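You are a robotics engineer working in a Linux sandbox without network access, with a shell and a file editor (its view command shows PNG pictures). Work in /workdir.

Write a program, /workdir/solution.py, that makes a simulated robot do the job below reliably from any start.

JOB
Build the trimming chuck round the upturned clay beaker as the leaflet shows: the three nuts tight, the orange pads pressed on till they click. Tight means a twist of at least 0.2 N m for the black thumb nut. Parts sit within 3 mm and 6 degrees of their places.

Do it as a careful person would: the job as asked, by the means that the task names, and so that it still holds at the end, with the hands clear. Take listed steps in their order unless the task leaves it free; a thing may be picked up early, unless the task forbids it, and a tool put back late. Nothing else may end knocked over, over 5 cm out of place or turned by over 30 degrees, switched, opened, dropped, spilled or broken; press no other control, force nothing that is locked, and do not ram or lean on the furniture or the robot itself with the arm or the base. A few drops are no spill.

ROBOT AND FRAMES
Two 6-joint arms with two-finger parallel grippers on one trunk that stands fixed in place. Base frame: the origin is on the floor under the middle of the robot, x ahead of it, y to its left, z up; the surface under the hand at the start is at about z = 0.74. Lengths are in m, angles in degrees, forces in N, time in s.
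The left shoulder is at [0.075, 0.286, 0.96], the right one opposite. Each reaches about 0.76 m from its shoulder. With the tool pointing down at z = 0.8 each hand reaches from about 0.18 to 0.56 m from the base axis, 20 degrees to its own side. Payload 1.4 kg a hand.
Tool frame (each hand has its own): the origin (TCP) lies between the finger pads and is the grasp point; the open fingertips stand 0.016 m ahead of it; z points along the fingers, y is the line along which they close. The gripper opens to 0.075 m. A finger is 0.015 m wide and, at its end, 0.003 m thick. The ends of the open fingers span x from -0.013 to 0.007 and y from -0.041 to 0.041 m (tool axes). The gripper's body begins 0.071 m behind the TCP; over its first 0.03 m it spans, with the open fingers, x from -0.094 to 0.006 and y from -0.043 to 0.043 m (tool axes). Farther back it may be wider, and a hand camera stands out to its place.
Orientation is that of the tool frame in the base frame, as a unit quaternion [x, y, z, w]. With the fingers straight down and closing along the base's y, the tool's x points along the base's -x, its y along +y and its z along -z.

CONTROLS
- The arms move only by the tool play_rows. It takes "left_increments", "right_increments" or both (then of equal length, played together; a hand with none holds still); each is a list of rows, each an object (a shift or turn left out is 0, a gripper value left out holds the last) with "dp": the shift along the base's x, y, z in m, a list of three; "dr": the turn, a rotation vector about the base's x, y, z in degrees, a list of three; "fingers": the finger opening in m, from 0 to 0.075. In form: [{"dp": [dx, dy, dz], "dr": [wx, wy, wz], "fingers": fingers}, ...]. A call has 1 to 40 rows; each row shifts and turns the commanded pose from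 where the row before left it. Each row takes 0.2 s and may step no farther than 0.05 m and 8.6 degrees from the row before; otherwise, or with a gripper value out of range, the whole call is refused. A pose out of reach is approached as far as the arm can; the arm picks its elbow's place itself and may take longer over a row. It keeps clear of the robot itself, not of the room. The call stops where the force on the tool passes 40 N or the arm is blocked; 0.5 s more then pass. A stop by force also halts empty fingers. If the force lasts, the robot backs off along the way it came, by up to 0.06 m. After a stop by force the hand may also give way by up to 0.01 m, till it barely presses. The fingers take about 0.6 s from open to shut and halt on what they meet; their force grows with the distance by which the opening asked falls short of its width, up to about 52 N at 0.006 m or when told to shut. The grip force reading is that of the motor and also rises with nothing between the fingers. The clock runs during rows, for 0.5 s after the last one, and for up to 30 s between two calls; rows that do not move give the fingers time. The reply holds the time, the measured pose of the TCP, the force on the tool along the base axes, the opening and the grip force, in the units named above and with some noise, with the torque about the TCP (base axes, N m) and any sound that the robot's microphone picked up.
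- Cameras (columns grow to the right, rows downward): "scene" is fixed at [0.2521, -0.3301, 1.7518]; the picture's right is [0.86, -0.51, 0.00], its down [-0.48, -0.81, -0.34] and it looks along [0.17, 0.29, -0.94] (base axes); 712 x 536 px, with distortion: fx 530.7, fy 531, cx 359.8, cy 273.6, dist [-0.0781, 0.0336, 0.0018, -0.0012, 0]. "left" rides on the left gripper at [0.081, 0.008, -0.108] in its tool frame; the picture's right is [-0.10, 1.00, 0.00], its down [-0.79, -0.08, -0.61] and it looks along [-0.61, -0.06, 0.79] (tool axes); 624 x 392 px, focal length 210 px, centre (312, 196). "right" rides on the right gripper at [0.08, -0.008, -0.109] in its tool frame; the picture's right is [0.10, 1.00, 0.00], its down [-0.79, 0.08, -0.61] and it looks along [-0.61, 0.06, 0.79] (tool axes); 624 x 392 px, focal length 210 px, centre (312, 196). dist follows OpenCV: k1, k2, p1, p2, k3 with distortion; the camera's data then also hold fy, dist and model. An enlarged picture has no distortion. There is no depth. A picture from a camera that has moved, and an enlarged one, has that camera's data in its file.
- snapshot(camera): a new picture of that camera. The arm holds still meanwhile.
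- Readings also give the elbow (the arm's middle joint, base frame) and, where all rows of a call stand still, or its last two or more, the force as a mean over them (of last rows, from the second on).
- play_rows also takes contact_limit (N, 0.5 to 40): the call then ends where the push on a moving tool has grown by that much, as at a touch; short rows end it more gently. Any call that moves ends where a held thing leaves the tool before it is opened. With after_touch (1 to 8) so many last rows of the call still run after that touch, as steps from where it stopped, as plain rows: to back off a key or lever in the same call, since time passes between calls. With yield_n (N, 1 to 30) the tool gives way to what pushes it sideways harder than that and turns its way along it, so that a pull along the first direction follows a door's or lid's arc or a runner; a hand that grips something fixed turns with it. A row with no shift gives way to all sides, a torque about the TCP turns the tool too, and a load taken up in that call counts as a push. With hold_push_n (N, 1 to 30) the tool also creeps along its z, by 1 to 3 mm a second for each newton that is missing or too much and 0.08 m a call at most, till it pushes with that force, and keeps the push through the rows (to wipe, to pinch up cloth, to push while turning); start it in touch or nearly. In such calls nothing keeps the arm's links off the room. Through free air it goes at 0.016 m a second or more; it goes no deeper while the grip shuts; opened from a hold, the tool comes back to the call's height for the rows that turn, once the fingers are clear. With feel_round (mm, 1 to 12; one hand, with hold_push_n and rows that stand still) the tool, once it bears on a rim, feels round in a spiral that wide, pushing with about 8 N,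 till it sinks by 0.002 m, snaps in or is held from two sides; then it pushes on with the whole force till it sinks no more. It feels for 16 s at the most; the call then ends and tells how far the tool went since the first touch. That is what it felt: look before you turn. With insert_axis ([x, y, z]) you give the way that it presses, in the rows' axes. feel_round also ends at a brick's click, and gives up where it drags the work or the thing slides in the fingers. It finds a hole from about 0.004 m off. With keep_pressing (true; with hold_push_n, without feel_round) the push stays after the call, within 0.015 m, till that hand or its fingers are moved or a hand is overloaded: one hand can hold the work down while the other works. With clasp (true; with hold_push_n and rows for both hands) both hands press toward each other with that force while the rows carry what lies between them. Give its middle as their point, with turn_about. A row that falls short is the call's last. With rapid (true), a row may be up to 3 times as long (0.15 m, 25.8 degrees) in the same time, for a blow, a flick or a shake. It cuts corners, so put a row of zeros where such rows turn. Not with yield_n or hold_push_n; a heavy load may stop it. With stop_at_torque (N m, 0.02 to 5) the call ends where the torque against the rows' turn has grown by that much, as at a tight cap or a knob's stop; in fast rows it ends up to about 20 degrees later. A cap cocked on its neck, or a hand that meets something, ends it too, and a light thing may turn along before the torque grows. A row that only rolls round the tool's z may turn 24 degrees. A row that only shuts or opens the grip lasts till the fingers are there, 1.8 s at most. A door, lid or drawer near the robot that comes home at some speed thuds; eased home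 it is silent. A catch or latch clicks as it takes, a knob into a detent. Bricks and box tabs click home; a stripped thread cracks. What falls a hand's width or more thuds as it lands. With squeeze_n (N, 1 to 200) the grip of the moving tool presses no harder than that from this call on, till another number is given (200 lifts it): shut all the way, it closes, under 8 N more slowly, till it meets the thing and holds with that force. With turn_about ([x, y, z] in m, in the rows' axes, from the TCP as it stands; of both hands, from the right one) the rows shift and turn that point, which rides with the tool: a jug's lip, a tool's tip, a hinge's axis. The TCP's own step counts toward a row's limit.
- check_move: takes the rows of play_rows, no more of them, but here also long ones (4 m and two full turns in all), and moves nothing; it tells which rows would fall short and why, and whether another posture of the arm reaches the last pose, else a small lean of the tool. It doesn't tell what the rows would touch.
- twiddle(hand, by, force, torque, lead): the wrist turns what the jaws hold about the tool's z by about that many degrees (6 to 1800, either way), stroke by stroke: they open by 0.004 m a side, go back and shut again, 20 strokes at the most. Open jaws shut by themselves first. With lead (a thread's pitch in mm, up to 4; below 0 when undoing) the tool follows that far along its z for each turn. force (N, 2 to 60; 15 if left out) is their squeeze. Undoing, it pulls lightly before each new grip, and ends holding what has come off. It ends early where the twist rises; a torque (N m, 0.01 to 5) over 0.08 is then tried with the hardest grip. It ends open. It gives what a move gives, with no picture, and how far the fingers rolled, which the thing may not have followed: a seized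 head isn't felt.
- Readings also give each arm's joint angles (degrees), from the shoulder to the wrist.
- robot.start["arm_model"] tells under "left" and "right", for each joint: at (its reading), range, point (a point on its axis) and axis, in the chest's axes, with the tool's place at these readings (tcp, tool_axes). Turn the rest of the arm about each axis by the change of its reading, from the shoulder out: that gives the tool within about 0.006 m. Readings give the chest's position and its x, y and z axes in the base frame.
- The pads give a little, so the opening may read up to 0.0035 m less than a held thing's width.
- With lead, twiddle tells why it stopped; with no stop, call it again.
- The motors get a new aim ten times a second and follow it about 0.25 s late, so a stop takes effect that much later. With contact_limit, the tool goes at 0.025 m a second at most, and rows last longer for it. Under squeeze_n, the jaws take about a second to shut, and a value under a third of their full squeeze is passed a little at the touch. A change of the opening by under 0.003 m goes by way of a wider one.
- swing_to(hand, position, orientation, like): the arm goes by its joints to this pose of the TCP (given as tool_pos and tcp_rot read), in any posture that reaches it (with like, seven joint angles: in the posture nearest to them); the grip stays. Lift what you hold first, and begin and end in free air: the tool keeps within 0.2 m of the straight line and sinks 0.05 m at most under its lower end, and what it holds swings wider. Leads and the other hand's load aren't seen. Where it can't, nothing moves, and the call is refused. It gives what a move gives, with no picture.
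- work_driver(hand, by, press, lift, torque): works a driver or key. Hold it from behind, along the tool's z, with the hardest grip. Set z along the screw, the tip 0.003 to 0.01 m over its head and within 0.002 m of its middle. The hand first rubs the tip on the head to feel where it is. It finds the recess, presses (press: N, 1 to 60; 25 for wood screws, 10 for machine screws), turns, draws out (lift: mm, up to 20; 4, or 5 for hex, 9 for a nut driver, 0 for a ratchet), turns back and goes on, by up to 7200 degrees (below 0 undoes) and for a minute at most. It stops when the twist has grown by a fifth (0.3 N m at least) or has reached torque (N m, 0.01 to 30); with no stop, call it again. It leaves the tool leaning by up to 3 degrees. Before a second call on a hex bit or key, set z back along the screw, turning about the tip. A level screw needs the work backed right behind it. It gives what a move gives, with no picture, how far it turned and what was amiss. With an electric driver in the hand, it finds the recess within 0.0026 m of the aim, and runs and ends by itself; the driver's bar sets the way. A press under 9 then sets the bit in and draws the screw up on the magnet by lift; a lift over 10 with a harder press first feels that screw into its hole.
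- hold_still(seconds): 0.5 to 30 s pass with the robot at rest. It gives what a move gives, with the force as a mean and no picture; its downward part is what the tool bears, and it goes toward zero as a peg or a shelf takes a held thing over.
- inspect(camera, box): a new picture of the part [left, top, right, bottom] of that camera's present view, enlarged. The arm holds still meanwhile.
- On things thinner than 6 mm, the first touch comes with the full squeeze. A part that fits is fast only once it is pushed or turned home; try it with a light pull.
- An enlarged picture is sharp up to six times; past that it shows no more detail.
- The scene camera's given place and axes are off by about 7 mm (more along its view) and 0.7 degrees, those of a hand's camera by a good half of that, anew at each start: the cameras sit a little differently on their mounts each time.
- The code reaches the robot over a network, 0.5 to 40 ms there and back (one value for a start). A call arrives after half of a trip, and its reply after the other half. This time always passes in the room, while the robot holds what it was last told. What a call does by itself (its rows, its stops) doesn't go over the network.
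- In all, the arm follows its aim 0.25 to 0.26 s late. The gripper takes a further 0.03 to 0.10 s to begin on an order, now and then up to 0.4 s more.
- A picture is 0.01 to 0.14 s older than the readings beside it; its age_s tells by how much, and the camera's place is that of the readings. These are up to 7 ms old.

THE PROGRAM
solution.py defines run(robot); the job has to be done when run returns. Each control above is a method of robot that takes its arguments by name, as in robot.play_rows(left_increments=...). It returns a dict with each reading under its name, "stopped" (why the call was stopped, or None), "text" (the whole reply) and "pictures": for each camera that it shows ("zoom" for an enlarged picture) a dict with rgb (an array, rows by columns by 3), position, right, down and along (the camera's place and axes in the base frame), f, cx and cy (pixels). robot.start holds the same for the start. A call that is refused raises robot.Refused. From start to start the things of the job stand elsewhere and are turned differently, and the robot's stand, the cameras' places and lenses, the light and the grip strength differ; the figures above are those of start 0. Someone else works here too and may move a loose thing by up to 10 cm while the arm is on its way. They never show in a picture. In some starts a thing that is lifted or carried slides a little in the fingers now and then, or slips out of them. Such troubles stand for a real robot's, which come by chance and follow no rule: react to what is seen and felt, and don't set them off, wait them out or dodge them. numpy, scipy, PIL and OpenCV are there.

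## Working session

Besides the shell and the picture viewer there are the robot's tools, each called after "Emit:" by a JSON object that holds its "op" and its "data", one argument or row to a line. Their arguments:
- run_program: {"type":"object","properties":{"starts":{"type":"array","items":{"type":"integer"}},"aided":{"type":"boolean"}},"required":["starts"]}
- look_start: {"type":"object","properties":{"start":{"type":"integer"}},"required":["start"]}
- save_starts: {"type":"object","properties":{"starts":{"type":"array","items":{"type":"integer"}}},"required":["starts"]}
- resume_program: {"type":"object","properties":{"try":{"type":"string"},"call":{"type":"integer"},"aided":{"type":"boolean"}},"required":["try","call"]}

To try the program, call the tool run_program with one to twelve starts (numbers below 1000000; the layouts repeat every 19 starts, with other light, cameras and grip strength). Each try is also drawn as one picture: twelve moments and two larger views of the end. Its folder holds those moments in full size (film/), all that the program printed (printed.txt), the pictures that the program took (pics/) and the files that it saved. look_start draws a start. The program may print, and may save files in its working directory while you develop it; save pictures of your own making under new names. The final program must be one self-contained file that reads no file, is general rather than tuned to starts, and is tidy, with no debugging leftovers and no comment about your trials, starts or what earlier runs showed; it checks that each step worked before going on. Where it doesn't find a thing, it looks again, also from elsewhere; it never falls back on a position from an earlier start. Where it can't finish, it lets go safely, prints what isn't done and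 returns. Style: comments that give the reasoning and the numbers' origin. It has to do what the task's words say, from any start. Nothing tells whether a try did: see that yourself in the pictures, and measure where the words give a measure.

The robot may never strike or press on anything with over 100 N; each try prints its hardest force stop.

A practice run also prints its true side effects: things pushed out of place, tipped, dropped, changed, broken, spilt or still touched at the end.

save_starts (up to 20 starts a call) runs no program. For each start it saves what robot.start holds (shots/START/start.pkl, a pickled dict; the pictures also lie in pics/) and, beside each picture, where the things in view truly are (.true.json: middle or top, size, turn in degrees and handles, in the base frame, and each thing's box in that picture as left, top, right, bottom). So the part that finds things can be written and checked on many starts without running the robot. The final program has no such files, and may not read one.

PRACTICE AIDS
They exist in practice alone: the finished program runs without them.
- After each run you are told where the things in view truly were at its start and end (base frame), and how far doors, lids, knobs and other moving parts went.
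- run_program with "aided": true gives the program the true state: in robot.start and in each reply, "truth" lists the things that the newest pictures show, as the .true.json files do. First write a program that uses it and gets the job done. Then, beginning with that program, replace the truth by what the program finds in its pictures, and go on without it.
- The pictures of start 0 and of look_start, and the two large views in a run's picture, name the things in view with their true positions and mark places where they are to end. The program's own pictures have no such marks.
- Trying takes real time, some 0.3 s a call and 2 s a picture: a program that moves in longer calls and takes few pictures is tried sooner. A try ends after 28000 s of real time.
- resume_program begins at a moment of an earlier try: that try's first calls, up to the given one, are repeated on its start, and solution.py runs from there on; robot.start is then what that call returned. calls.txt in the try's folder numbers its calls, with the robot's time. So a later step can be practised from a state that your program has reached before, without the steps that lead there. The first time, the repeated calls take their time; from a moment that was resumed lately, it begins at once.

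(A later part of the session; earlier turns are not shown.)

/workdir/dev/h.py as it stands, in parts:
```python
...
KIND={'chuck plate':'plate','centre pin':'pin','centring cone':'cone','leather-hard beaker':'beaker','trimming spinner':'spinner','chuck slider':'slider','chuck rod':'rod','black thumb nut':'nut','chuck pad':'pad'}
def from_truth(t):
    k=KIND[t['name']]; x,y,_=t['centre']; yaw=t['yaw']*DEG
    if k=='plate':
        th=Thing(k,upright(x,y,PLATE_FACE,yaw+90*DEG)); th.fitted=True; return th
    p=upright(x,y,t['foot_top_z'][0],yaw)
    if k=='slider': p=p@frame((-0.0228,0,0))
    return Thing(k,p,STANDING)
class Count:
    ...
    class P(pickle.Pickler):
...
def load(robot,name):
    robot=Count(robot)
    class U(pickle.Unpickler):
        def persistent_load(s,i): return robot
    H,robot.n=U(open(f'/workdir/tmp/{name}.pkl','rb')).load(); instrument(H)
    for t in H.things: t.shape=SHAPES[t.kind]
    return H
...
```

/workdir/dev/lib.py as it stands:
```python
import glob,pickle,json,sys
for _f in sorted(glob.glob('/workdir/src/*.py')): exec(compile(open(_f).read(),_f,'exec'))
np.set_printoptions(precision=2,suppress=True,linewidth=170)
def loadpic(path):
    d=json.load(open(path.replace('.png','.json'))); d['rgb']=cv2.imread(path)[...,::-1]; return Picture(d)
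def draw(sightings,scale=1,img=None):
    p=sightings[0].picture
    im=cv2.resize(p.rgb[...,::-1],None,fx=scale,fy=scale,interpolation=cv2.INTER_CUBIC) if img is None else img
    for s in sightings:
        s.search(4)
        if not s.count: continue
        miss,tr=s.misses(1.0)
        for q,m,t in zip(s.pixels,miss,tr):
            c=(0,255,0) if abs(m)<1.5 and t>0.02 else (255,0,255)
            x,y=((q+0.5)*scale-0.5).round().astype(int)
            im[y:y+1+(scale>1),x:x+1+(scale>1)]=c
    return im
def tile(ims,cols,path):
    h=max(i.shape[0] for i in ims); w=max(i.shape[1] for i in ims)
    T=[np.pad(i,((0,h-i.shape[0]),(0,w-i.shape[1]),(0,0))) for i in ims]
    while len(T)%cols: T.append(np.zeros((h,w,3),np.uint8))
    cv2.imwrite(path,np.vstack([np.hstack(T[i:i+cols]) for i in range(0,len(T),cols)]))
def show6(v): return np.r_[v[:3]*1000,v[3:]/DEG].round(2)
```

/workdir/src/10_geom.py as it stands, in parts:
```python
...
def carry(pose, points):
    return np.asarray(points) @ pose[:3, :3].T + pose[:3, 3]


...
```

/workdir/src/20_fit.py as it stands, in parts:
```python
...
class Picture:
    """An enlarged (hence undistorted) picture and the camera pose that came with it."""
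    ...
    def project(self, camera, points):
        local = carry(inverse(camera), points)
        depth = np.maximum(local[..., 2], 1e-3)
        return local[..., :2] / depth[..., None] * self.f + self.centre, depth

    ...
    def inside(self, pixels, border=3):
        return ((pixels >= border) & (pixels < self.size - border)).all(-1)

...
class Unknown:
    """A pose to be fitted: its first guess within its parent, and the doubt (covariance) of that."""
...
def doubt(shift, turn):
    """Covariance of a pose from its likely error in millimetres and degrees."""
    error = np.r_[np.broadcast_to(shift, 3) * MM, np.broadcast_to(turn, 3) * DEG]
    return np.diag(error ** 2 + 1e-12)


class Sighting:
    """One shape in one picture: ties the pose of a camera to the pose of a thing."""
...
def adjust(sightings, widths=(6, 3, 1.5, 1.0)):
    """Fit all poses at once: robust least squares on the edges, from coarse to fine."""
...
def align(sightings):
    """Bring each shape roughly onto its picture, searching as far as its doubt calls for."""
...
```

Emit:
{"op": "run_program", "data": {
  "starts": [0,1,2,3,4,5,6,7,8,9,10,11],
  "aided": true
}}

```text
start 0: the program ran to its end; ended at 15 s after 15 calls; force stops 0; side effects: none; picture: runs/014_start0/film.png
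truly, at the start (base frame, m): chuck plate middle [0.513, -0.115, 0.77], turned -90.0 degrees; centre pin middle [0.598, -0.263, 0.763], turned 0.0 degrees; centring cone middle [0.519, -0.387, 0.752], turned 78.0 degrees; leather-hard beaker middle [0.29, -0.29, 0.792], turned 79.0 degrees; trimming spinner middle [0.656, -0.302, 0.749], turned 128.0 degrees; chuck slider middle [0.682, -0.15, 0.751], turned -37.0 degrees; chuck rod middle [0.421, -0.349, 0.781], turned -86.0 degrees; chuck slider middle [0.544, 0.112, 0.751], turned -133.0 degrees; chuck rod middle [0.424, -0.393, 0.781], turned -86.0 degrees; chuck slider middle [0.379, 0.211, 0.751], turned 5.0 degrees; chuck rod middle [0.427, -0.437, 0.781], turned -86.0 degrees; black thumb nut middle [0.467, 0.051, 0.747], turned 68.0 degrees; chuck pad middle [0.562, 0.186, 0.749], turned -111.0 degrees; black thumb nut middle [0.645, 0.127, 0.747], turned -64.0 degrees; chuck pad middle [0.276, -0.056, 0.749], turned -100.0 degrees; black thumb nut middle [0.367, -0.05, 0.747], turned 24.0 degrees
truly, at the end (base frame, m): chuck plate middle [0.513, -0.115, 0.77], turned -90.0 degrees; centre pin middle [0.598, -0.263, 0.763], turned 0.0 degrees; centring cone middle [0.519, -0.387, 0.752], turned 78.0 degrees; leather-hard beaker middle [0.29, -0.29, 0.792], turned 79.0 degrees; trimming spinner middle [0.656, -0.302, 0.749], turned 128.0 degrees; chuck slider middle [0.682, -0.15, 0.751], turned -37.0 degrees; chuck rod middle [0.421, -0.349, 0.781], turned -86.0 degrees; chuck slider middle [0.544, 0.112, 0.751], turned -133.0 degrees; chuck rod middle [0.424, -0.393, 0.781], turned -86.0 degrees; chuck slider middle [0.379, 0.211, 0.751], turned 5.0 degrees; chuck rod middle [0.427, -0.437, 0.781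], turned -86.0 degrees; black thumb nut middle [0.467, 0.051, 0.747], turned 68.0 degrees; chuck pad middle [0.562, 0.186, 0.749], turned -111.0 degrees; black thumb nut middle [0.645, 0.127, 0.747], turned -64.0 degrees; chuck pad middle [0.276, -0.056, 0.749], turned -100.0 degrees; black thumb nut middle [0.367, -0.05, 0.747], turned 24.0 degrees

start 1: the program ran to its end; ended at 14 s after 15 calls; force stops 0; side effects: none; picture: runs/014_start1/film.png
truly, at the start (base frame, m): chuck plate middle [0.57, -0.101, 0.77], turned -89.0 degrees; centre pin middle [0.546, -0.289, 0.763], turned -7.0 degrees; centring cone middle [0.388, -0.296, 0.752], turned -158.0 degrees; leather-hard beaker middle [0.458, -0.53, 0.792], turned 28.0 degrees; trimming spinner middle [0.738, -0.334, 0.749], turned -63.0 degrees; chuck slider middle [0.356, 0.002, 0.751], turned 71.0 degrees; chuck rod middle [0.475, -0.318, 0.781], turned -90.0 degrees; chuck slider middle [0.643, 0.157, 0.751], turned 60.0 degrees; chuck rod middle [0.475, -0.362, 0.781], turned -90.0 degrees; chuck slider middle [0.48, 0.23, 0.751], turned 116.0 degrees; chuck rod middle [0.475, -0.406, 0.781], turned -90.0 degrees; black thumb nut middle [0.685, 0.058, 0.747], turned 74.0 degrees; chuck pad middle [0.726, -0.21, 0.749], turned 154.0 degrees; black thumb nut middle [0.392, -0.083, 0.747], turned 104.0 degrees; chuck pad middle [0.315, 0.157, 0.749], turned -107.0 degrees; black thumb nut middle [0.449, 0.12, 0.747], turned -84.0 degrees
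truly, at the end (base frame, m): chuck plate middle [0.57, -0.101, 0.77], turned -89.0 degrees; centre pin middle [0.546, -0.289, 0.763], turned -7.0 degrees; centring cone middle [0.388, -0.296, 0.752], turned -158.0 degrees; leather-hard beaker middle [0.458, -0.53, 0.792], turned 28.0 degrees; trimming spinner middle [0.738, -0.334, 0.749], turned -63.0 degrees; chuck slider middle [0.356, 0.002, 0.751], turned 71.0 degrees; chuck rod middle [0.475, -0.318, 0.781], turned -90.0 degrees; chuck slider middle [0.643, 0.157, 0.751], turned 60.0 degrees; chuck rod middle [0.475, -0.362, 0.781], turned -90.0 degrees; chuck slider middle [0.48, 0.23, 0.751], turned 116.0 degrees; chuck rod middle [0.475, -0.406, 0.781], turned -90.0 degrees; black thumb nut middle [0.685, 0.058, 0.747], turned 74.0 degrees; chuck pad middle [0.726, -0.21, 0.749], turned 154.0 degrees; black thumb nut middle [0.392, -0.083, 0.747], turned 104.0 degrees; chuck pad middle [0.315, 0.157, 0.749], turned -107.0 degrees; black thumb nut middle [0.449, 0.12, 0.747], turned -84.0 degrees

start 2: the program ran to its end; ended at 14 s after 15 calls; force stops 0; side effects: none; picture: runs/014_start2/film.png
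truly, at the start (base frame, m): chuck plate middle [0.576, -0.122, 0.77], turned -85.0 degrees; centre pin middle [0.457, -0.279, 0.763], turned -141.0 degrees; centring cone middle [0.392, -0.129, 0.752], turned -123.0 degrees; leather-hard beaker middle [0.527, -0.447, 0.792], turned 33.0 degrees; trimming spinner middle [0.546, -0.361, 0.749], turned 91.0 degrees; chuck slider middle [0.392, 0.047, 0.751], turned -25.0 degrees; chuck rod middle [0.358, -0.302, 0.781], turned -82.0 degrees; chuck slider middle [0.713, 0.231, 0.751], turned -21.0 degrees; chuck rod middle [0.364, -0.346, 0.781], turned -82.0 degrees; chuck slider middle [0.402, 0.13, 0.751], turned -2.0 degrees; chuck rod middle [0.37, -0.389, 0.781], turned -82.0 degrees; black thumb nut middle [0.304, -0.12, 0.747], turned 151.0 degrees; chuck pad middle [0.427, 0.191, 0.749], turned 105.0 degrees; black thumb nut middle [0.298, 0.232, 0.747], turned -95.0 degrees; chuck pad middle [0.544, 0.235, 0.749], turned -104.0 degrees; black thumb nut middle [0.28, -0.006, 0.747], turned 100.0 degrees
truly, at the end (base frame, m): chuck plate middle [0.576, -0.122, 0.77], turned -85.0 degrees; centre pin middle [0.457, -0.279, 0.763], turned -141.0 degrees; centring cone middle [0.392, -0.129, 0.752], turned -123.0 degrees; leather-hard beaker middle [0.527, -0.447, 0.792], turned 33.0 degrees; trimming spinner middle [0.546, -0.361, 0.749], turned 91.0 degrees; chuck slider middle [0.392, 0.047, 0.751], turned -25.0 degrees; chuck rod middle [0.358, -0.302, 0.781], turned -82.0 degrees; chuck slider middle [0.713, 0.231, 0.751], turned -21.0 degrees; chuck rod middle [0.364, -0.346, 0.781], turned -82.0 degrees; chuck slider middle [0.402, 0.13, 0.751], turned -2.0 degrees; chuck rod middle [0.37, -0.389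, 0.781], turned -82.0 degrees; black thumb nut middle [0.304, -0.12, 0.747], turned 151.0 degrees; chuck pad middle [0.427, 0.191, 0.749], turned 105.0 degrees; black thumb nut middle [0.298, 0.232, 0.747], turned -95.0 degrees; chuck pad middle [0.544, 0.235, 0.749], turned -104.0 degrees; black thumb nut middle [0.28, -0.006, 0.747], turned 100.0 degrees

start 3: the program ran to its end; ended at 15 s after 15 calls; force stops 0; side effects: none; picture: runs/014_start3/film.png
truly, at the start (base frame, m): chuck plate middle [0.571, -0.107, 0.77], turned -87.0 degrees; centre pin middle [0.4, -0.164, 0.763], turned 34.0 degrees; centring cone middle [0.653, -0.34, 0.752], turned 137.0 degrees; leather-hard beaker middle [0.278, -0.363, 0.792], turned -147.0 degrees; trimming spinner middle [0.621, -0.439, 0.749], turned -170.0 degrees; chuck slider middle [0.267, -0.04, 0.751], turned -79.0 degrees; chuck rod middle [0.491, -0.311, 0.781], turned -68.0 degrees; chuck slider middle [0.664, 0.107, 0.751], turned -89.0 degrees; chuck rod middle [0.508, -0.352, 0.781], turned -68.0 degrees; chuck slider middle [0.289, 0.064, 0.751], turned 145.0 degrees; chuck rod middle [0.524, -0.392, 0.781], turned -68.0 degrees; black thumb nut middle [0.384, -0.249, 0.747], turned 132.0 degrees; chuck pad middle [0.526, 0.181, 0.749], turned 13.0 degrees; black thumb nut middle [0.322, -0.021, 0.747], turned -109.0 degrees; chuck pad middle [0.385, -0.089, 0.749], turned -79.0 degrees; black thumb nut middle [0.607, 0.08, 0.747], turned 75.0 degrees
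truly, at the end (base frame, m): chuck plate middle [0.571, -0.107, 0.77], turned -87.0 degrees; centre pin middle [0.4, -0.164, 0.763], turned 34.0 degrees; centring cone middle [0.653, -0.34, 0.752], turned 137.0 degrees; leather-hard beaker middle [0.278, -0.363, 0.792], turned -147.0 degrees; trimming spinner middle [0.621, -0.439, 0.749], turned -170.0 degrees; chuck slider middle [0.267, -0.04, 0.751], turned -79.0 degrees; chuck rod middle [0.491, -0.311, 0.781], turned -68.0 degrees; chuck slider middle [0.664, 0.107, 0.751], turned -89.0 degrees; chuck rod middle [0.508, -0.352, 0.781], turned -68.0 degrees; chuck slider middle [0.289, 0.064, 0.751], turned 145.0 degrees; chuck rod middle [0.524, -0.392, 0.781], turned -68.0 degrees; black thumb nut middle [0.384, -0.249, 0.747], turned 132.0 degrees; chuck pad middle [0.526, 0.181, 0.749], turned 13.0 degrees; black thumb nut middle [0.322, -0.021, 0.747], turned -109.0 degrees; chuck pad middle [0.385, -0.089, 0.749], turned -79.0 degrees; black thumb nut middle [0.607, 0.08, 0.747], turned 75.0 degrees

start 4: the program ran to its end; ended at 13 s after 15 calls; force stops 0; side effects: none; picture: runs/014_start4/film.png
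truly, at the start (base frame, m): chuck plate middle [0.435, -0.159, 0.77], turned -175.0 degrees; centre pin middle [0.262, -0.393, 0.763], turned -153.0 degrees; centring cone middle [0.587, -0.43, 0.752], turned 58.0 degrees; leather-hard beaker middle [0.613, -0.539, 0.792], turned 162.0 degrees; trimming spinner middle [0.625, -0.21, 0.749], turned -54.0 degrees; chuck slider middle [0.332, 0.024, 0.751], turned 161.0 degrees; chuck rod middle [0.441, -0.371, 0.781], turned -92.0 degrees; chuck slider middle [0.694, -0.07, 0.751], turned -79.0 degrees; chuck rod middle [0.439, -0.415, 0.781], turned -92.0 degrees; chuck slider middle [0.625, 0.071, 0.751], turned 49.0 degrees; chuck rod middle [0.438, -0.459, 0.781], turned -92.0 degrees; black thumb nut middle [0.453, 0.123, 0.747], turned 176.0 degrees; chuck pad middle [0.587, 0.181, 0.749], turned 156.0 degrees; black thumb nut middle [0.604, -0.001, 0.747], turned -105.0 degrees; chuck pad middle [0.401, 0.238, 0.749], turned -130.0 degrees; black thumb nut middle [0.418, 0.026, 0.747], turned 156.0 degrees
truly, at the end (base frame, m): chuck plate middle [0.435, -0.159, 0.77], turned -175.0 degrees; centre pin middle [0.262, -0.393, 0.763], turned -153.0 degrees; centring cone middle [0.587, -0.43, 0.752], turned 58.0 degrees; leather-hard beaker middle [0.613, -0.539, 0.792], turned 162.0 degrees; trimming spinner middle [0.625, -0.21, 0.749], turned -54.0 degrees; chuck slider middle [0.332, 0.024, 0.751], turned 161.0 degrees; chuck rod middle [0.441, -0.371, 0.781], turned -92.0 degrees; chuck slider middle [0.694, -0.07, 0.751], turned -79.0 degrees; chuck rod middle [0.439, -0.415, 0.781], turned -92.0 degrees; chuck slider middle [0.625, 0.071, 0.751], turned 49.0 degrees; chuck rod middle [0.438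, -0.459, 0.781], turned -92.0 degrees; black thumb nut middle [0.453, 0.123, 0.747], turned 176.0 degrees; chuck pad middle [0.587, 0.181, 0.749], turned 156.0 degrees; black thumb nut middle [0.604, -0.001, 0.747], turned -105.0 degrees; chuck pad middle [0.401, 0.238, 0.749], turned -130.0 degrees; black thumb nut middle [0.418, 0.026, 0.747], turned 156.0 degrees

start 5: the program ran to its end; ended at 14 s after 15 calls; force stops 0; side effects: none; picture: runs/014_start5/film.png
truly, at the start (base frame, m): chuck plate middle [0.513, -0.115, 0.77], turned -90.0 degrees; centre pin middle [0.475, -0.383, 0.763], turned -161.0 degrees; centring cone middle [0.54, -0.285, 0.752], turned -119.0 degrees; leather-hard beaker middle [0.594, -0.396, 0.792], turned 177.0 degrees; trimming spinner middle [0.324, -0.135, 0.749], turned -52.0 degrees; chuck slider middle [0.481, 0.058, 0.751], turned -107.0 degrees; chuck rod middle [0.384, -0.352, 0.781], turned -124.0 degrees; chuck slider middle [0.401, 0.18, 0.751], turned -179.0 degrees; chuck rod middle [0.359, -0.388, 0.781], turned -124.0 degrees; chuck slider middle [0.285, -0.044, 0.751], turned 143.0 degrees; chuck rod middle [0.334, -0.425, 0.781], turned -124.0 degrees; black thumb nut middle [0.666, -0.038, 0.747], turned 153.0 degrees; chuck pad middle [0.624, 0.131, 0.749], turned -169.0 degrees; black thumb nut middle [0.369, -0.018, 0.747], turned 11.0 degrees; chuck pad middle [0.607, 0.222, 0.749], turned -9.0 degrees; black thumb nut middle [0.562, 0.117, 0.747], turned 7.0 degrees
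truly, at the end (base frame, m): chuck plate middle [0.513, -0.115, 0.77], turned -90.0 degrees; centre pin middle [0.475, -0.383, 0.763], turned -161.0 degrees; centring cone middle [0.54, -0.285, 0.752], turned -119.0 degrees; leather-hard beaker middle [0.594, -0.396, 0.792], turned 177.0 degrees; trimming spinner middle [0.324, -0.135, 0.749], turned -52.0 degrees; chuck slider middle [0.481, 0.058, 0.751], turned -107.0 degrees; chuck rod middle [0.384, -0.352, 0.781], turned -124.0 degrees; chuck slider middle [0.401, 0.18, 0.751], turned -179.0 degrees; chuck rod middle [0.359, -0.388, 0.781], turned -124.0 degrees; chuck slider middle [0.285, -0.044, 0.751], turned 143.0 degrees; chuck rod middle [0.334, -0.425, 0.781], turned -124.0 degrees; black thumb nut middle [0.666, -0.038, 0.747], turned 153.0 degrees; chuck pad middle [0.624, 0.131, 0.749], turned -169.0 degrees; black thumb nut middle [0.369, -0.018, 0.747], turned 11.0 degrees; chuck pad middle [0.607, 0.222, 0.749], turned -9.0 degrees; black thumb nut middle [0.562, 0.117, 0.747], turned 7.0 degrees

start 6: the program ran to its end; ended at 13 s after 15 calls; force stops 0; side effects: none; picture: runs/014_start6/film.png
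truly, at the start (base frame, m): chuck plate middle [0.583, -0.164, 0.77], turned 4.0 degrees; centre pin middle [0.541, -0.351, 0.763], turned -8.0 degrees; centring cone middle [0.407, -0.184, 0.752], turned 14.0 degrees; leather-hard beaker middle [0.398, -0.418, 0.792], turned 105.0 degrees; trimming spinner middle [0.504, -0.586, 0.749], turned -58.0 degrees; chuck slider middle [0.352, 0.117, 0.751], turned 89.0 degrees; chuck rod middle [0.304, -0.243, 0.781], turned -104.0 degrees; chuck slider middle [0.572, 0.113, 0.751], turned 116.0 degrees; chuck rod middle [0.294, -0.285, 0.781], turned -104.0 degrees; chuck slider middle [0.285, -0.067, 0.751], turned -4.0 degrees; chuck rod middle [0.284, -0.328, 0.781], turned -104.0 degrees; black thumb nut middle [0.329, 0.038, 0.747], turned -129.0 degrees; chuck pad middle [0.644, 0.021, 0.749], turned 1.0 degrees; black thumb nut middle [0.4, -0.093, 0.747], turned -85.0 degrees; chuck pad middle [0.677, 0.168, 0.749], turned 174.0 degrees; black thumb nut middle [0.556, 0.031, 0.747], turned -27.0 degrees
truly, at the end (base frame, m): chuck plate middle [0.583, -0.164, 0.77], turned 4.0 degrees; centre pin middle [0.541, -0.351, 0.763], turned -8.0 degrees; centring cone middle [0.407, -0.184, 0.752], turned 14.0 degrees; leather-hard beaker middle [0.398, -0.418, 0.792], turned 105.0 degrees; trimming spinner middle [0.504, -0.586, 0.749], turned -58.0 degrees; chuck slider middle [0.352, 0.117, 0.751], turned 89.0 degrees; chuck rod middle [0.304, -0.243, 0.781], turned -104.0 degrees; chuck slider middle [0.572, 0.113, 0.751], turned 116.0 degrees; chuck rod middle [0.294, -0.285, 0.781], turned -104.0 degrees; chuck slider middle [0.285, -0.067, 0.751], turned -4.0 degrees; chuck rod middle [0.284, -0.328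, 0.781], turned -104.0 degrees; black thumb nut middle [0.329, 0.038, 0.747], turned -129.0 degrees; chuck pad middle [0.644, 0.021, 0.749], turned 1.0 degrees; black thumb nut middle [0.4, -0.093, 0.747], turned -85.0 degrees; chuck pad middle [0.677, 0.168, 0.749], turned 174.0 degrees; black thumb nut middle [0.556, 0.031, 0.747], turned -27.0 degrees

start 7: the program ran to its end; ended at 13 s after 15 calls; force stops 0; side effects: none; picture: runs/014_start7/film.png
truly, at the start (base frame, m): chuck plate middle [0.513, -0.165, 0.77], turned -90.0 degrees; centre pin middle [0.346, -0.295, 0.763], turned 102.0 degrees; centring cone middle [0.423, -0.589, 0.752], turned 93.0 degrees; leather-hard beaker middle [0.332, -0.416, 0.792], turned 73.0 degrees; trimming spinner middle [0.671, -0.386, 0.749], turned 113.0 degrees; chuck slider middle [0.487, 0.122, 0.751], turned 92.0 degrees; chuck rod middle [0.484, -0.428, 0.781], turned -113.0 degrees; chuck slider middle [0.683, -0.272, 0.751], turned -78.0 degrees; chuck rod middle [0.467, -0.469, 0.781], turned -113.0 degrees; chuck slider middle [0.454, 0.026, 0.751], turned 141.0 degrees; chuck rod middle [0.45, -0.51, 0.781], turned -113.0 degrees; black thumb nut middle [0.329, -0.075, 0.747], turned 175.0 degrees; chuck pad middle [0.621, 0.066, 0.749], turned 154.0 degrees; black thumb nut middle [0.313, -0.183, 0.747], turned -119.0 degrees; chuck pad middle [0.656, 0.156, 0.749], turned -75.0 degrees; black thumb nut middle [0.593, 0.147, 0.747], turned 8.0 degrees
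truly, at the end (base frame, m): chuck plate middle [0.513, -0.165, 0.77], turned -90.0 degrees; centre pin middle [0.346, -0.295, 0.763], turned 102.0 degrees; centring cone middle [0.423, -0.589, 0.752], turned 93.0 degrees; leather-hard beaker middle [0.332, -0.416, 0.792], turned 73.0 degrees; trimming spinner middle [0.671, -0.386, 0.749], turned 113.0 degrees; chuck slider middle [0.487, 0.122, 0.751], turned 92.0 degrees; chuck rod middle [0.484, -0.428, 0.781], turned -113.0 degrees; chuck slider middle [0.683, -0.272, 0.751], turned -78.0 degrees; chuck rod middle [0.467, -0.469, 0.781], turned -113.0 degrees; chuck slider middle [0.454, 0.026, 0.751], turned 141.0 degrees; chuck rod middle [0.45, -0.51, 0.781], turned -113.0 degrees; black thumb nut middle [0.329, -0.075, 0.747], turned 175.0 degrees; chuck pad middle [0.621, 0.066, 0.749], turned 154.0 degrees; black thumb nut middle [0.313, -0.183, 0.747], turned -119.0 degrees; chuck pad middle [0.656, 0.156, 0.749], turned -75.0 degrees; black thumb nut middle [0.593, 0.147, 0.747], turned 8.0 degrees

start 8: the program ran to its end; ended at 14 s after 15 calls; force stops 0; side effects: none; picture: runs/014_start8/film.png
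truly, at the start (base frame, m): chuck plate middle [0.497, -0.137, 0.77], turned -90.0 degrees; centre pin middle [0.592, -0.422, 0.763], turned 131.0 degrees; centring cone middle [0.518, -0.39, 0.752], turned 170.0 degrees; leather-hard beaker middle [0.651, -0.34, 0.792], turned -47.0 degrees; trimming spinner middle [0.314, -0.297, 0.749], turned 130.0 degrees; chuck slider middle [0.714, 0.113, 0.751], turned -122.0 degrees; chuck rod middle [0.425, -0.359, 0.781], turned -101.0 degrees; chuck slider middle [0.324, -0.071, 0.751], turned 36.0 degrees; chuck rod middle [0.417, -0.403, 0.781], turned -101.0 degrees; chuck slider middle [0.431, 0.108, 0.751], turned -21.0 degrees; chuck rod middle [0.408, -0.446, 0.781], turned -101.0 degrees; black thumb nut middle [0.66, -0.239, 0.747], turned -14.0 degrees; chuck pad middle [0.528, 0.061, 0.749], turned -79.0 degrees; black thumb nut middle [0.501, 0.222, 0.747], turned 84.0 degrees; chuck pad middle [0.573, 0.143, 0.749], turned 116.0 degrees; black thumb nut middle [0.294, 0.083, 0.747], turned 144.0 degrees
truly, at the end (base frame, m): chuck plate middle [0.497, -0.137, 0.77], turned -90.0 degrees; centre pin middle [0.592, -0.422, 0.763], turned 131.0 degrees; centring cone middle [0.518, -0.39, 0.752], turned 170.0 degrees; leather-hard beaker middle [0.651, -0.34, 0.792], turned -47.0 degrees; trimming spinner middle [0.314, -0.297, 0.749], turned 130.0 degrees; chuck slider middle [0.714, 0.113, 0.751], turned -122.0 degrees; chuck rod middle [0.425, -0.359, 0.781], turned -101.0 degrees; chuck slider middle [0.324, -0.071, 0.751], turned 36.0 degrees; chuck rod middle [0.417, -0.403, 0.781], turned -101.0 degrees; chuck slider middle [0.431, 0.108, 0.751], turned -21.0 degrees; chuck rod middle [0.408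, -0.446, 0.781], turned -101.0 degrees; black thumb nut middle [0.66, -0.239, 0.747], turned -14.0 degrees; chuck pad middle [0.528, 0.061, 0.749], turned -79.0 degrees; black thumb nut middle [0.501, 0.222, 0.747], turned 84.0 degrees; chuck pad middle [0.573, 0.143, 0.749], turned 116.0 degrees; black thumb nut middle [0.294, 0.083, 0.747], turned 144.0 degrees

start 9: the program ran to its end; ended at 14 s after 15 calls; force stops 0; side effects: none; picture: runs/014_start9/film.png
truly, at the start (base frame, m): chuck plate middle [0.503, -0.166, 0.77], turned -96.0 degrees; centre pin middle [0.552, -0.322, 0.763], turned 54.0 degrees; centring cone middle [0.663, -0.379, 0.752], turned -72.0 degrees; leather-hard beaker middle [0.539, -0.474, 0.792], turned 75.0 degrees; trimming spinner middle [0.523, -0.561, 0.749], turned 105.0 degrees; chuck slider middle [0.407, 0.072, 0.751], turned -10.0 degrees; chuck rod middle [0.4, -0.383, 0.781], turned -106.0 degrees; chuck slider middle [0.325, -0.194, 0.751], turned -106.0 degrees; chuck rod middle [0.388, -0.425, 0.781], turned -106.0 degrees; chuck slider middle [0.53, 0.097, 0.751], turned 152.0 degrees; chuck rod middle [0.376, -0.467, 0.781], turned -106.0 degrees; black thumb nut middle [0.397, 0.139, 0.747], turned 90.0 degrees; chuck pad middle [0.617, 0.004, 0.749], turned 93.0 degrees; black thumb nut middle [0.389, 0.207, 0.747], turned -62.0 degrees; chuck pad middle [0.671, -0.151, 0.749], turned -96.0 degrees; black thumb nut middle [0.701, 0.077, 0.747], turned 128.0 degrees
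truly, at the end (base frame, m): chuck plate middle [0.503, -0.166, 0.77], turned -96.0 degrees; centre pin middle [0.552, -0.322, 0.763], turned 54.0 degrees; centring cone middle [0.663, -0.379, 0.752], turned -72.0 degrees; leather-hard beaker middle [0.539, -0.474, 0.792], turned 75.0 degrees; trimming spinner middle [0.523, -0.561, 0.749], turned 105.0 degrees; chuck slider middle [0.407, 0.072, 0.751], turned -10.0 degrees; chuck rod middle [0.4, -0.383, 0.781], turned -106.0 degrees; chuck slider middle [0.325, -0.194, 0.751], turned -106.0 degrees; chuck rod middle [0.388, -0.425, 0.781], turned -106.0 degrees; chuck slider middle [0.53, 0.097, 0.751], turned 152.0 degrees; chuck rod middle [0.376, -0.467, 0.781], turned -106.0 degrees; black thumb nut middle [0.397, 0.139, 0.747], turned 90.0 degrees; chuck pad middle [0.617, 0.004, 0.749], turned 93.0 degrees; black thumb nut middle [0.389, 0.207, 0.747], turned -62.0 degrees; chuck pad middle [0.671, -0.151, 0.749], turned -96.0 degrees; black thumb nut middle [0.701, 0.077, 0.747], turned 128.0 degrees

start 10: the program ran to its end; ended at 13 s after 15 calls; force stops 0; side effects: none; picture: runs/014_start10/film.png
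truly, at the start (base frame, m): chuck plate middle [0.493, 0.352, 0.77], turned -43.0 degrees; centre pin middle [0.624, 0.051, 0.763], turned 36.0 degrees; centring cone middle [0.785, 0.238, 0.752], turned 75.0 degrees; leather-hard beaker middle [0.684, 0.136, 0.792], turned -94.0 degrees; trimming spinner middle [0.676, 0.409, 0.749], turned 126.0 degrees; chuck slider middle [0.084, 0.486, 0.751], turned 159.0 degrees; chuck rod middle [0.453, 0.119, 0.781], turned -29.0 degrees; chuck slider middle [0.353, 0.603, 0.751], turned 121.0 degrees; chuck rod middle [0.492, 0.097, 0.781], turned -29.0 degrees; chuck slider middle [0.402, 0.501, 0.751], turned 162.0 degrees; chuck rod middle [0.53, 0.075, 0.781], turned -29.0 degrees; black thumb nut middle [0.616, 0.241, 0.747], turned -163.0 degrees; chuck pad middle [0.286, 0.318, 0.749], turned -84.0 degrees; black thumb nut middle [0.168, 0.548, 0.747], turned -152.0 degrees; chuck pad middle [0.333, 0.46, 0.749], turned 63.0 degrees; black thumb nut middle [0.546, 0.574, 0.747], turned 117.0 degrees
truly, at the end (base frame, m): chuck plate middle [0.493, 0.352, 0.77], turned -43.0 degrees; centre pin middle [0.624, 0.051, 0.763], turned 36.0 degrees; centring cone middle [0.785, 0.238, 0.752], turned 75.0 degrees; leather-hard beaker middle [0.684, 0.136, 0.792], turned -94.0 degrees; trimming spinner middle [0.676, 0.409, 0.749], turned 126.0 degrees; chuck slider middle [0.084, 0.486, 0.751], turned 159.0 degrees; chuck rod middle [0.453, 0.119, 0.781], turned -29.0 degrees; chuck slider middle [0.353, 0.603, 0.751], turned 121.0 degrees; chuck rod middle [0.492, 0.097, 0.781], turned -29.0 degrees; chuck slider middle [0.402, 0.501, 0.751], turned 162.0 degrees; chuck rod middle [0.53, 0.075, 0.781], turned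 -29.0 degrees; black thumb nut middle [0.616, 0.241, 0.747], turned -163.0 degrees; chuck pad middle [0.286, 0.318, 0.749], turned -84.0 degrees; black thumb nut middle [0.168, 0.548, 0.747], turned -152.0 degrees; chuck pad middle [0.333, 0.46, 0.749], turned 63.0 degrees; black thumb nut middle [0.546, 0.574, 0.747], turned 117.0 degrees

start 11: the program ran to its end; ended at 13 s after 15 calls; force stops 0; side effects: none; picture: runs/014_start11/film.png
truly, at the start (base frame, m): chuck plate middle [0.529, -0.159, 0.77], turned -93.0 degrees; centre pin middle [0.391, -0.333, 0.763], turned -113.0 degrees; centring cone middle [0.325, -0.485, 0.752], turned -57.0 degrees; leather-hard beaker middle [0.585, -0.535, 0.792], turned -40.0 degrees; trimming spinner middle [0.301, -0.268, 0.749], turned -81.0 degrees; chuck slider middle [0.307, -0.128, 0.751], turned -133.0 degrees; chuck rod middle [0.455, -0.384, 0.781], turned -99.0 degrees; chuck slider middle [0.51, 0.097, 0.751], turned 101.0 degrees; chuck rod middle [0.447, -0.428, 0.781], turned -99.0 degrees; chuck slider middle [0.298, 0.047, 0.751], turned 157.0 degrees; chuck rod middle [0.44, -0.471, 0.781], turned -99.0 degrees; black thumb nut middle [0.308, -0.046, 0.747], turned 174.0 degrees; chuck pad middle [0.54, 0.171, 0.749], turned 88.0 degrees; black thumb nut middle [0.475, 0.007, 0.747], turned 40.0 degrees; chuck pad middle [0.606, 0.1, 0.749], turned -87.0 degrees; black thumb nut middle [0.377, 0.015, 0.747], turned 153.0 degrees
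truly, at the end (base frame, m): chuck plate middle [0.529, -0.159, 0.77], turned -93.0 degrees; centre pin middle [0.391, -0.333, 0.763], turned -113.0 degrees; centring cone middle [0.325, -0.485, 0.752], turned -57.0 degrees; leather-hard beaker middle [0.585, -0.535, 0.792], turned -40.0 degrees; trimming spinner middle [0.301, -0.268, 0.749], turned -81.0 degrees; chuck slider middle [0.307, -0.128, 0.751], turned -133.0 degrees; chuck rod middle [0.455, -0.384, 0.781], turned -99.0 degrees; chuck slider middle [0.51, 0.097, 0.751], turned 101.0 degrees; chuck rod middle [0.447, -0.428, 0.781], turned -99.0 degrees; chuck slider middle [0.298, 0.047, 0.751], turned 157.0 degrees; chuck rod middle [0.44, -0.471, 0.781], turned -99.0 degrees; black thumb nut middle [0.308, -0.046, 0.747], turned 174.0 degrees; chuck pad middle [0.54, 0.171, 0.749], turned 88.0 degrees; black thumb nut middle [0.475, 0.007, 0.747], turned 40.0 degrees; chuck pad middle [0.606, 0.1, 0.749], turned -87.0 degrees; black thumb nut middle [0.377, 0.015, 0.747], turned 153.0 degrees
```

```bash
cd /workdir/dev; cat > sv.py <<'E'
from h import *
def survey_data(i):
    f=sorted(glob.glob(f'/workdir/runs/*_start{i}/survey.pkl'))[-1]
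    return pickle.load(open(f,'rb'))
E
cat > t4.py <<'E'
from sv import *
np.set_printoptions(precision=2,suppress=True,linewidth=200)
R={}; ims=[]
for i in range(12):
    st,out=survey_data(i); P=[Picture(d) for d in out[0][0]]; T=[from_truth(t) for t in out[0][2] if t['name'] in KIND]
    full=P[0]; cam=Unknown(full.given,doubt((8,8,14),0.8))
    S=[Sighting(full,cam,t.shape,Unknown(t.pose)) for t in T]; align(S[:1]); adjust(S)
    px=full.project(cam.pose,np.array([[x,y,TABLE] for x in np.arange(0.25,0.7,0.01) for y in np.arange(-0.5,0.3,0.01)]))[0]; px=px[full.inside(px)].astype(int)
    ref=np.median(full.rgb[px[:,1],px[:,0]],0); print(i,len(T),ref,show6(gap(cam.pose,full.given)))
    for t in T:
        pt={'plate':(0.04,0.04,0),'slider':(0.025,0,0.012),'nut':(0.008,0,0.014),'pin':(0,0,0.046),'cone':(0.014,0,0.024),'beaker':(0,0,0.105),'rod':(0,0,0.072),'pad':(0,0,0.018),'spinner':(0.015,0,0.006)}[t.kind]
        for p in P[1:]:
            q=p.project(cam.pose,carry(t.pose,pt))[0]
            if p.inside(q,20):
                x,y=q.round().astype(int); c=np.median(p.rgb[y-1:y+2,x-1:x+2].reshape(-1,3),0); l=np.log((c+8)/(ref+8))
                R.setdefault(t.kind,[]).append([l.mean(),l[0]-l[1],l[1]-l[2]]); break
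    ims.append(cv2.resize(full.rgb[...,::-1],None,fx=0.7,fy=0.7,interpolation=cv2.INTER_AREA))
for k,v in R.items(): v=np.array(v); print(k,len(v),'min',v.min(0),'med',np.median(v,0),'max',v.max(0))
tile(ims,4,'../tmp/b.png')
E
python t4.py
```

```text
0 16 [117. 116. 114.] [-11.33   1.79   6.58  -0.61  -0.7   -0.07]
1 16 [122. 115. 109.] [-3.55  0.63 -4.39  0.03 -0.71  0.43]
2 16 [99. 93. 87.] [-1.34  4.71  4.73  0.07 -0.3   0.34]
3 16 [146. 134. 124.] [-2.8   1.46 -3.56  0.17 -1.11 -0.66]
4 16 [136. 126. 113.] [ 5.96  3.33 -0.59 -0.24  0.17 -0.39]
5 16 [115. 117. 115.] [-3.03  0.89  7.94 -0.11  0.11  0.24]
6 16 [116. 106. 102.] [-0.86  5.99 -5.33  0.1  -0.02  0.17]
7 16 [116. 109. 100.] [ 0.07 -0.79 -2.76  0.36 -0.13  0.32]
8 16 [147. 135. 127.] [ 2.97  3.42 -0.52 -0.55  0.06  0.29]
9 16 [134. 126. 118.] [-1.99  0.82 11.48  0.25  0.1  -0.12]
10 16 [155. 141. 127.] [  1.95   1.86 -12.42   0.23   0.66  -0.01]
11 16 [93. 90. 87.] [-5.85 -3.59 10.97  0.21 -0.24 -0.47]
plate 12 min [ 0.2  -0.01 -0.02] med [0.46 0.02 0.02] max [0.62 0.04 0.04]
pin 12 min [-0.07 -0.05 -0.07] med [ 0.33  0.01 -0.  ] max [0.73 0.05 0.07]
cone 12 min [ 0.45 -0.01 -0.01] med [0.55 0.01 0.02] max [0.65 0.02 0.03]
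beaker 12 min [-0.89  0.59  0.53] med [-0.68  0.63  0.88] max [-0.35  0.66  1.21]
spinner 12 min [-0.9   0.2   0.65] med [-0.5   0.25  1.78] max [0.28 0.29 2.28]
slider 36 min [-0.61 -0.78 -0.52] med [-0.12 -0.43 -0.42] max [ 0.1  -0.28 -0.34]
rod 36 min [-0.14 -0.05 -0.1 ] med [ 0.35 -0.01 -0.04] max [0.72 0.07 0.1 ]
nut 36 min [-1.26 -0.08 -0.1 ] med [-0.58  0.01 -0.06] max [ 0.56  0.11 -0.  ]
pad 24 min [-0.5   0.68  0.31] med [-0.27  0.83  0.79] max [0.08 0.89 1.22]
```

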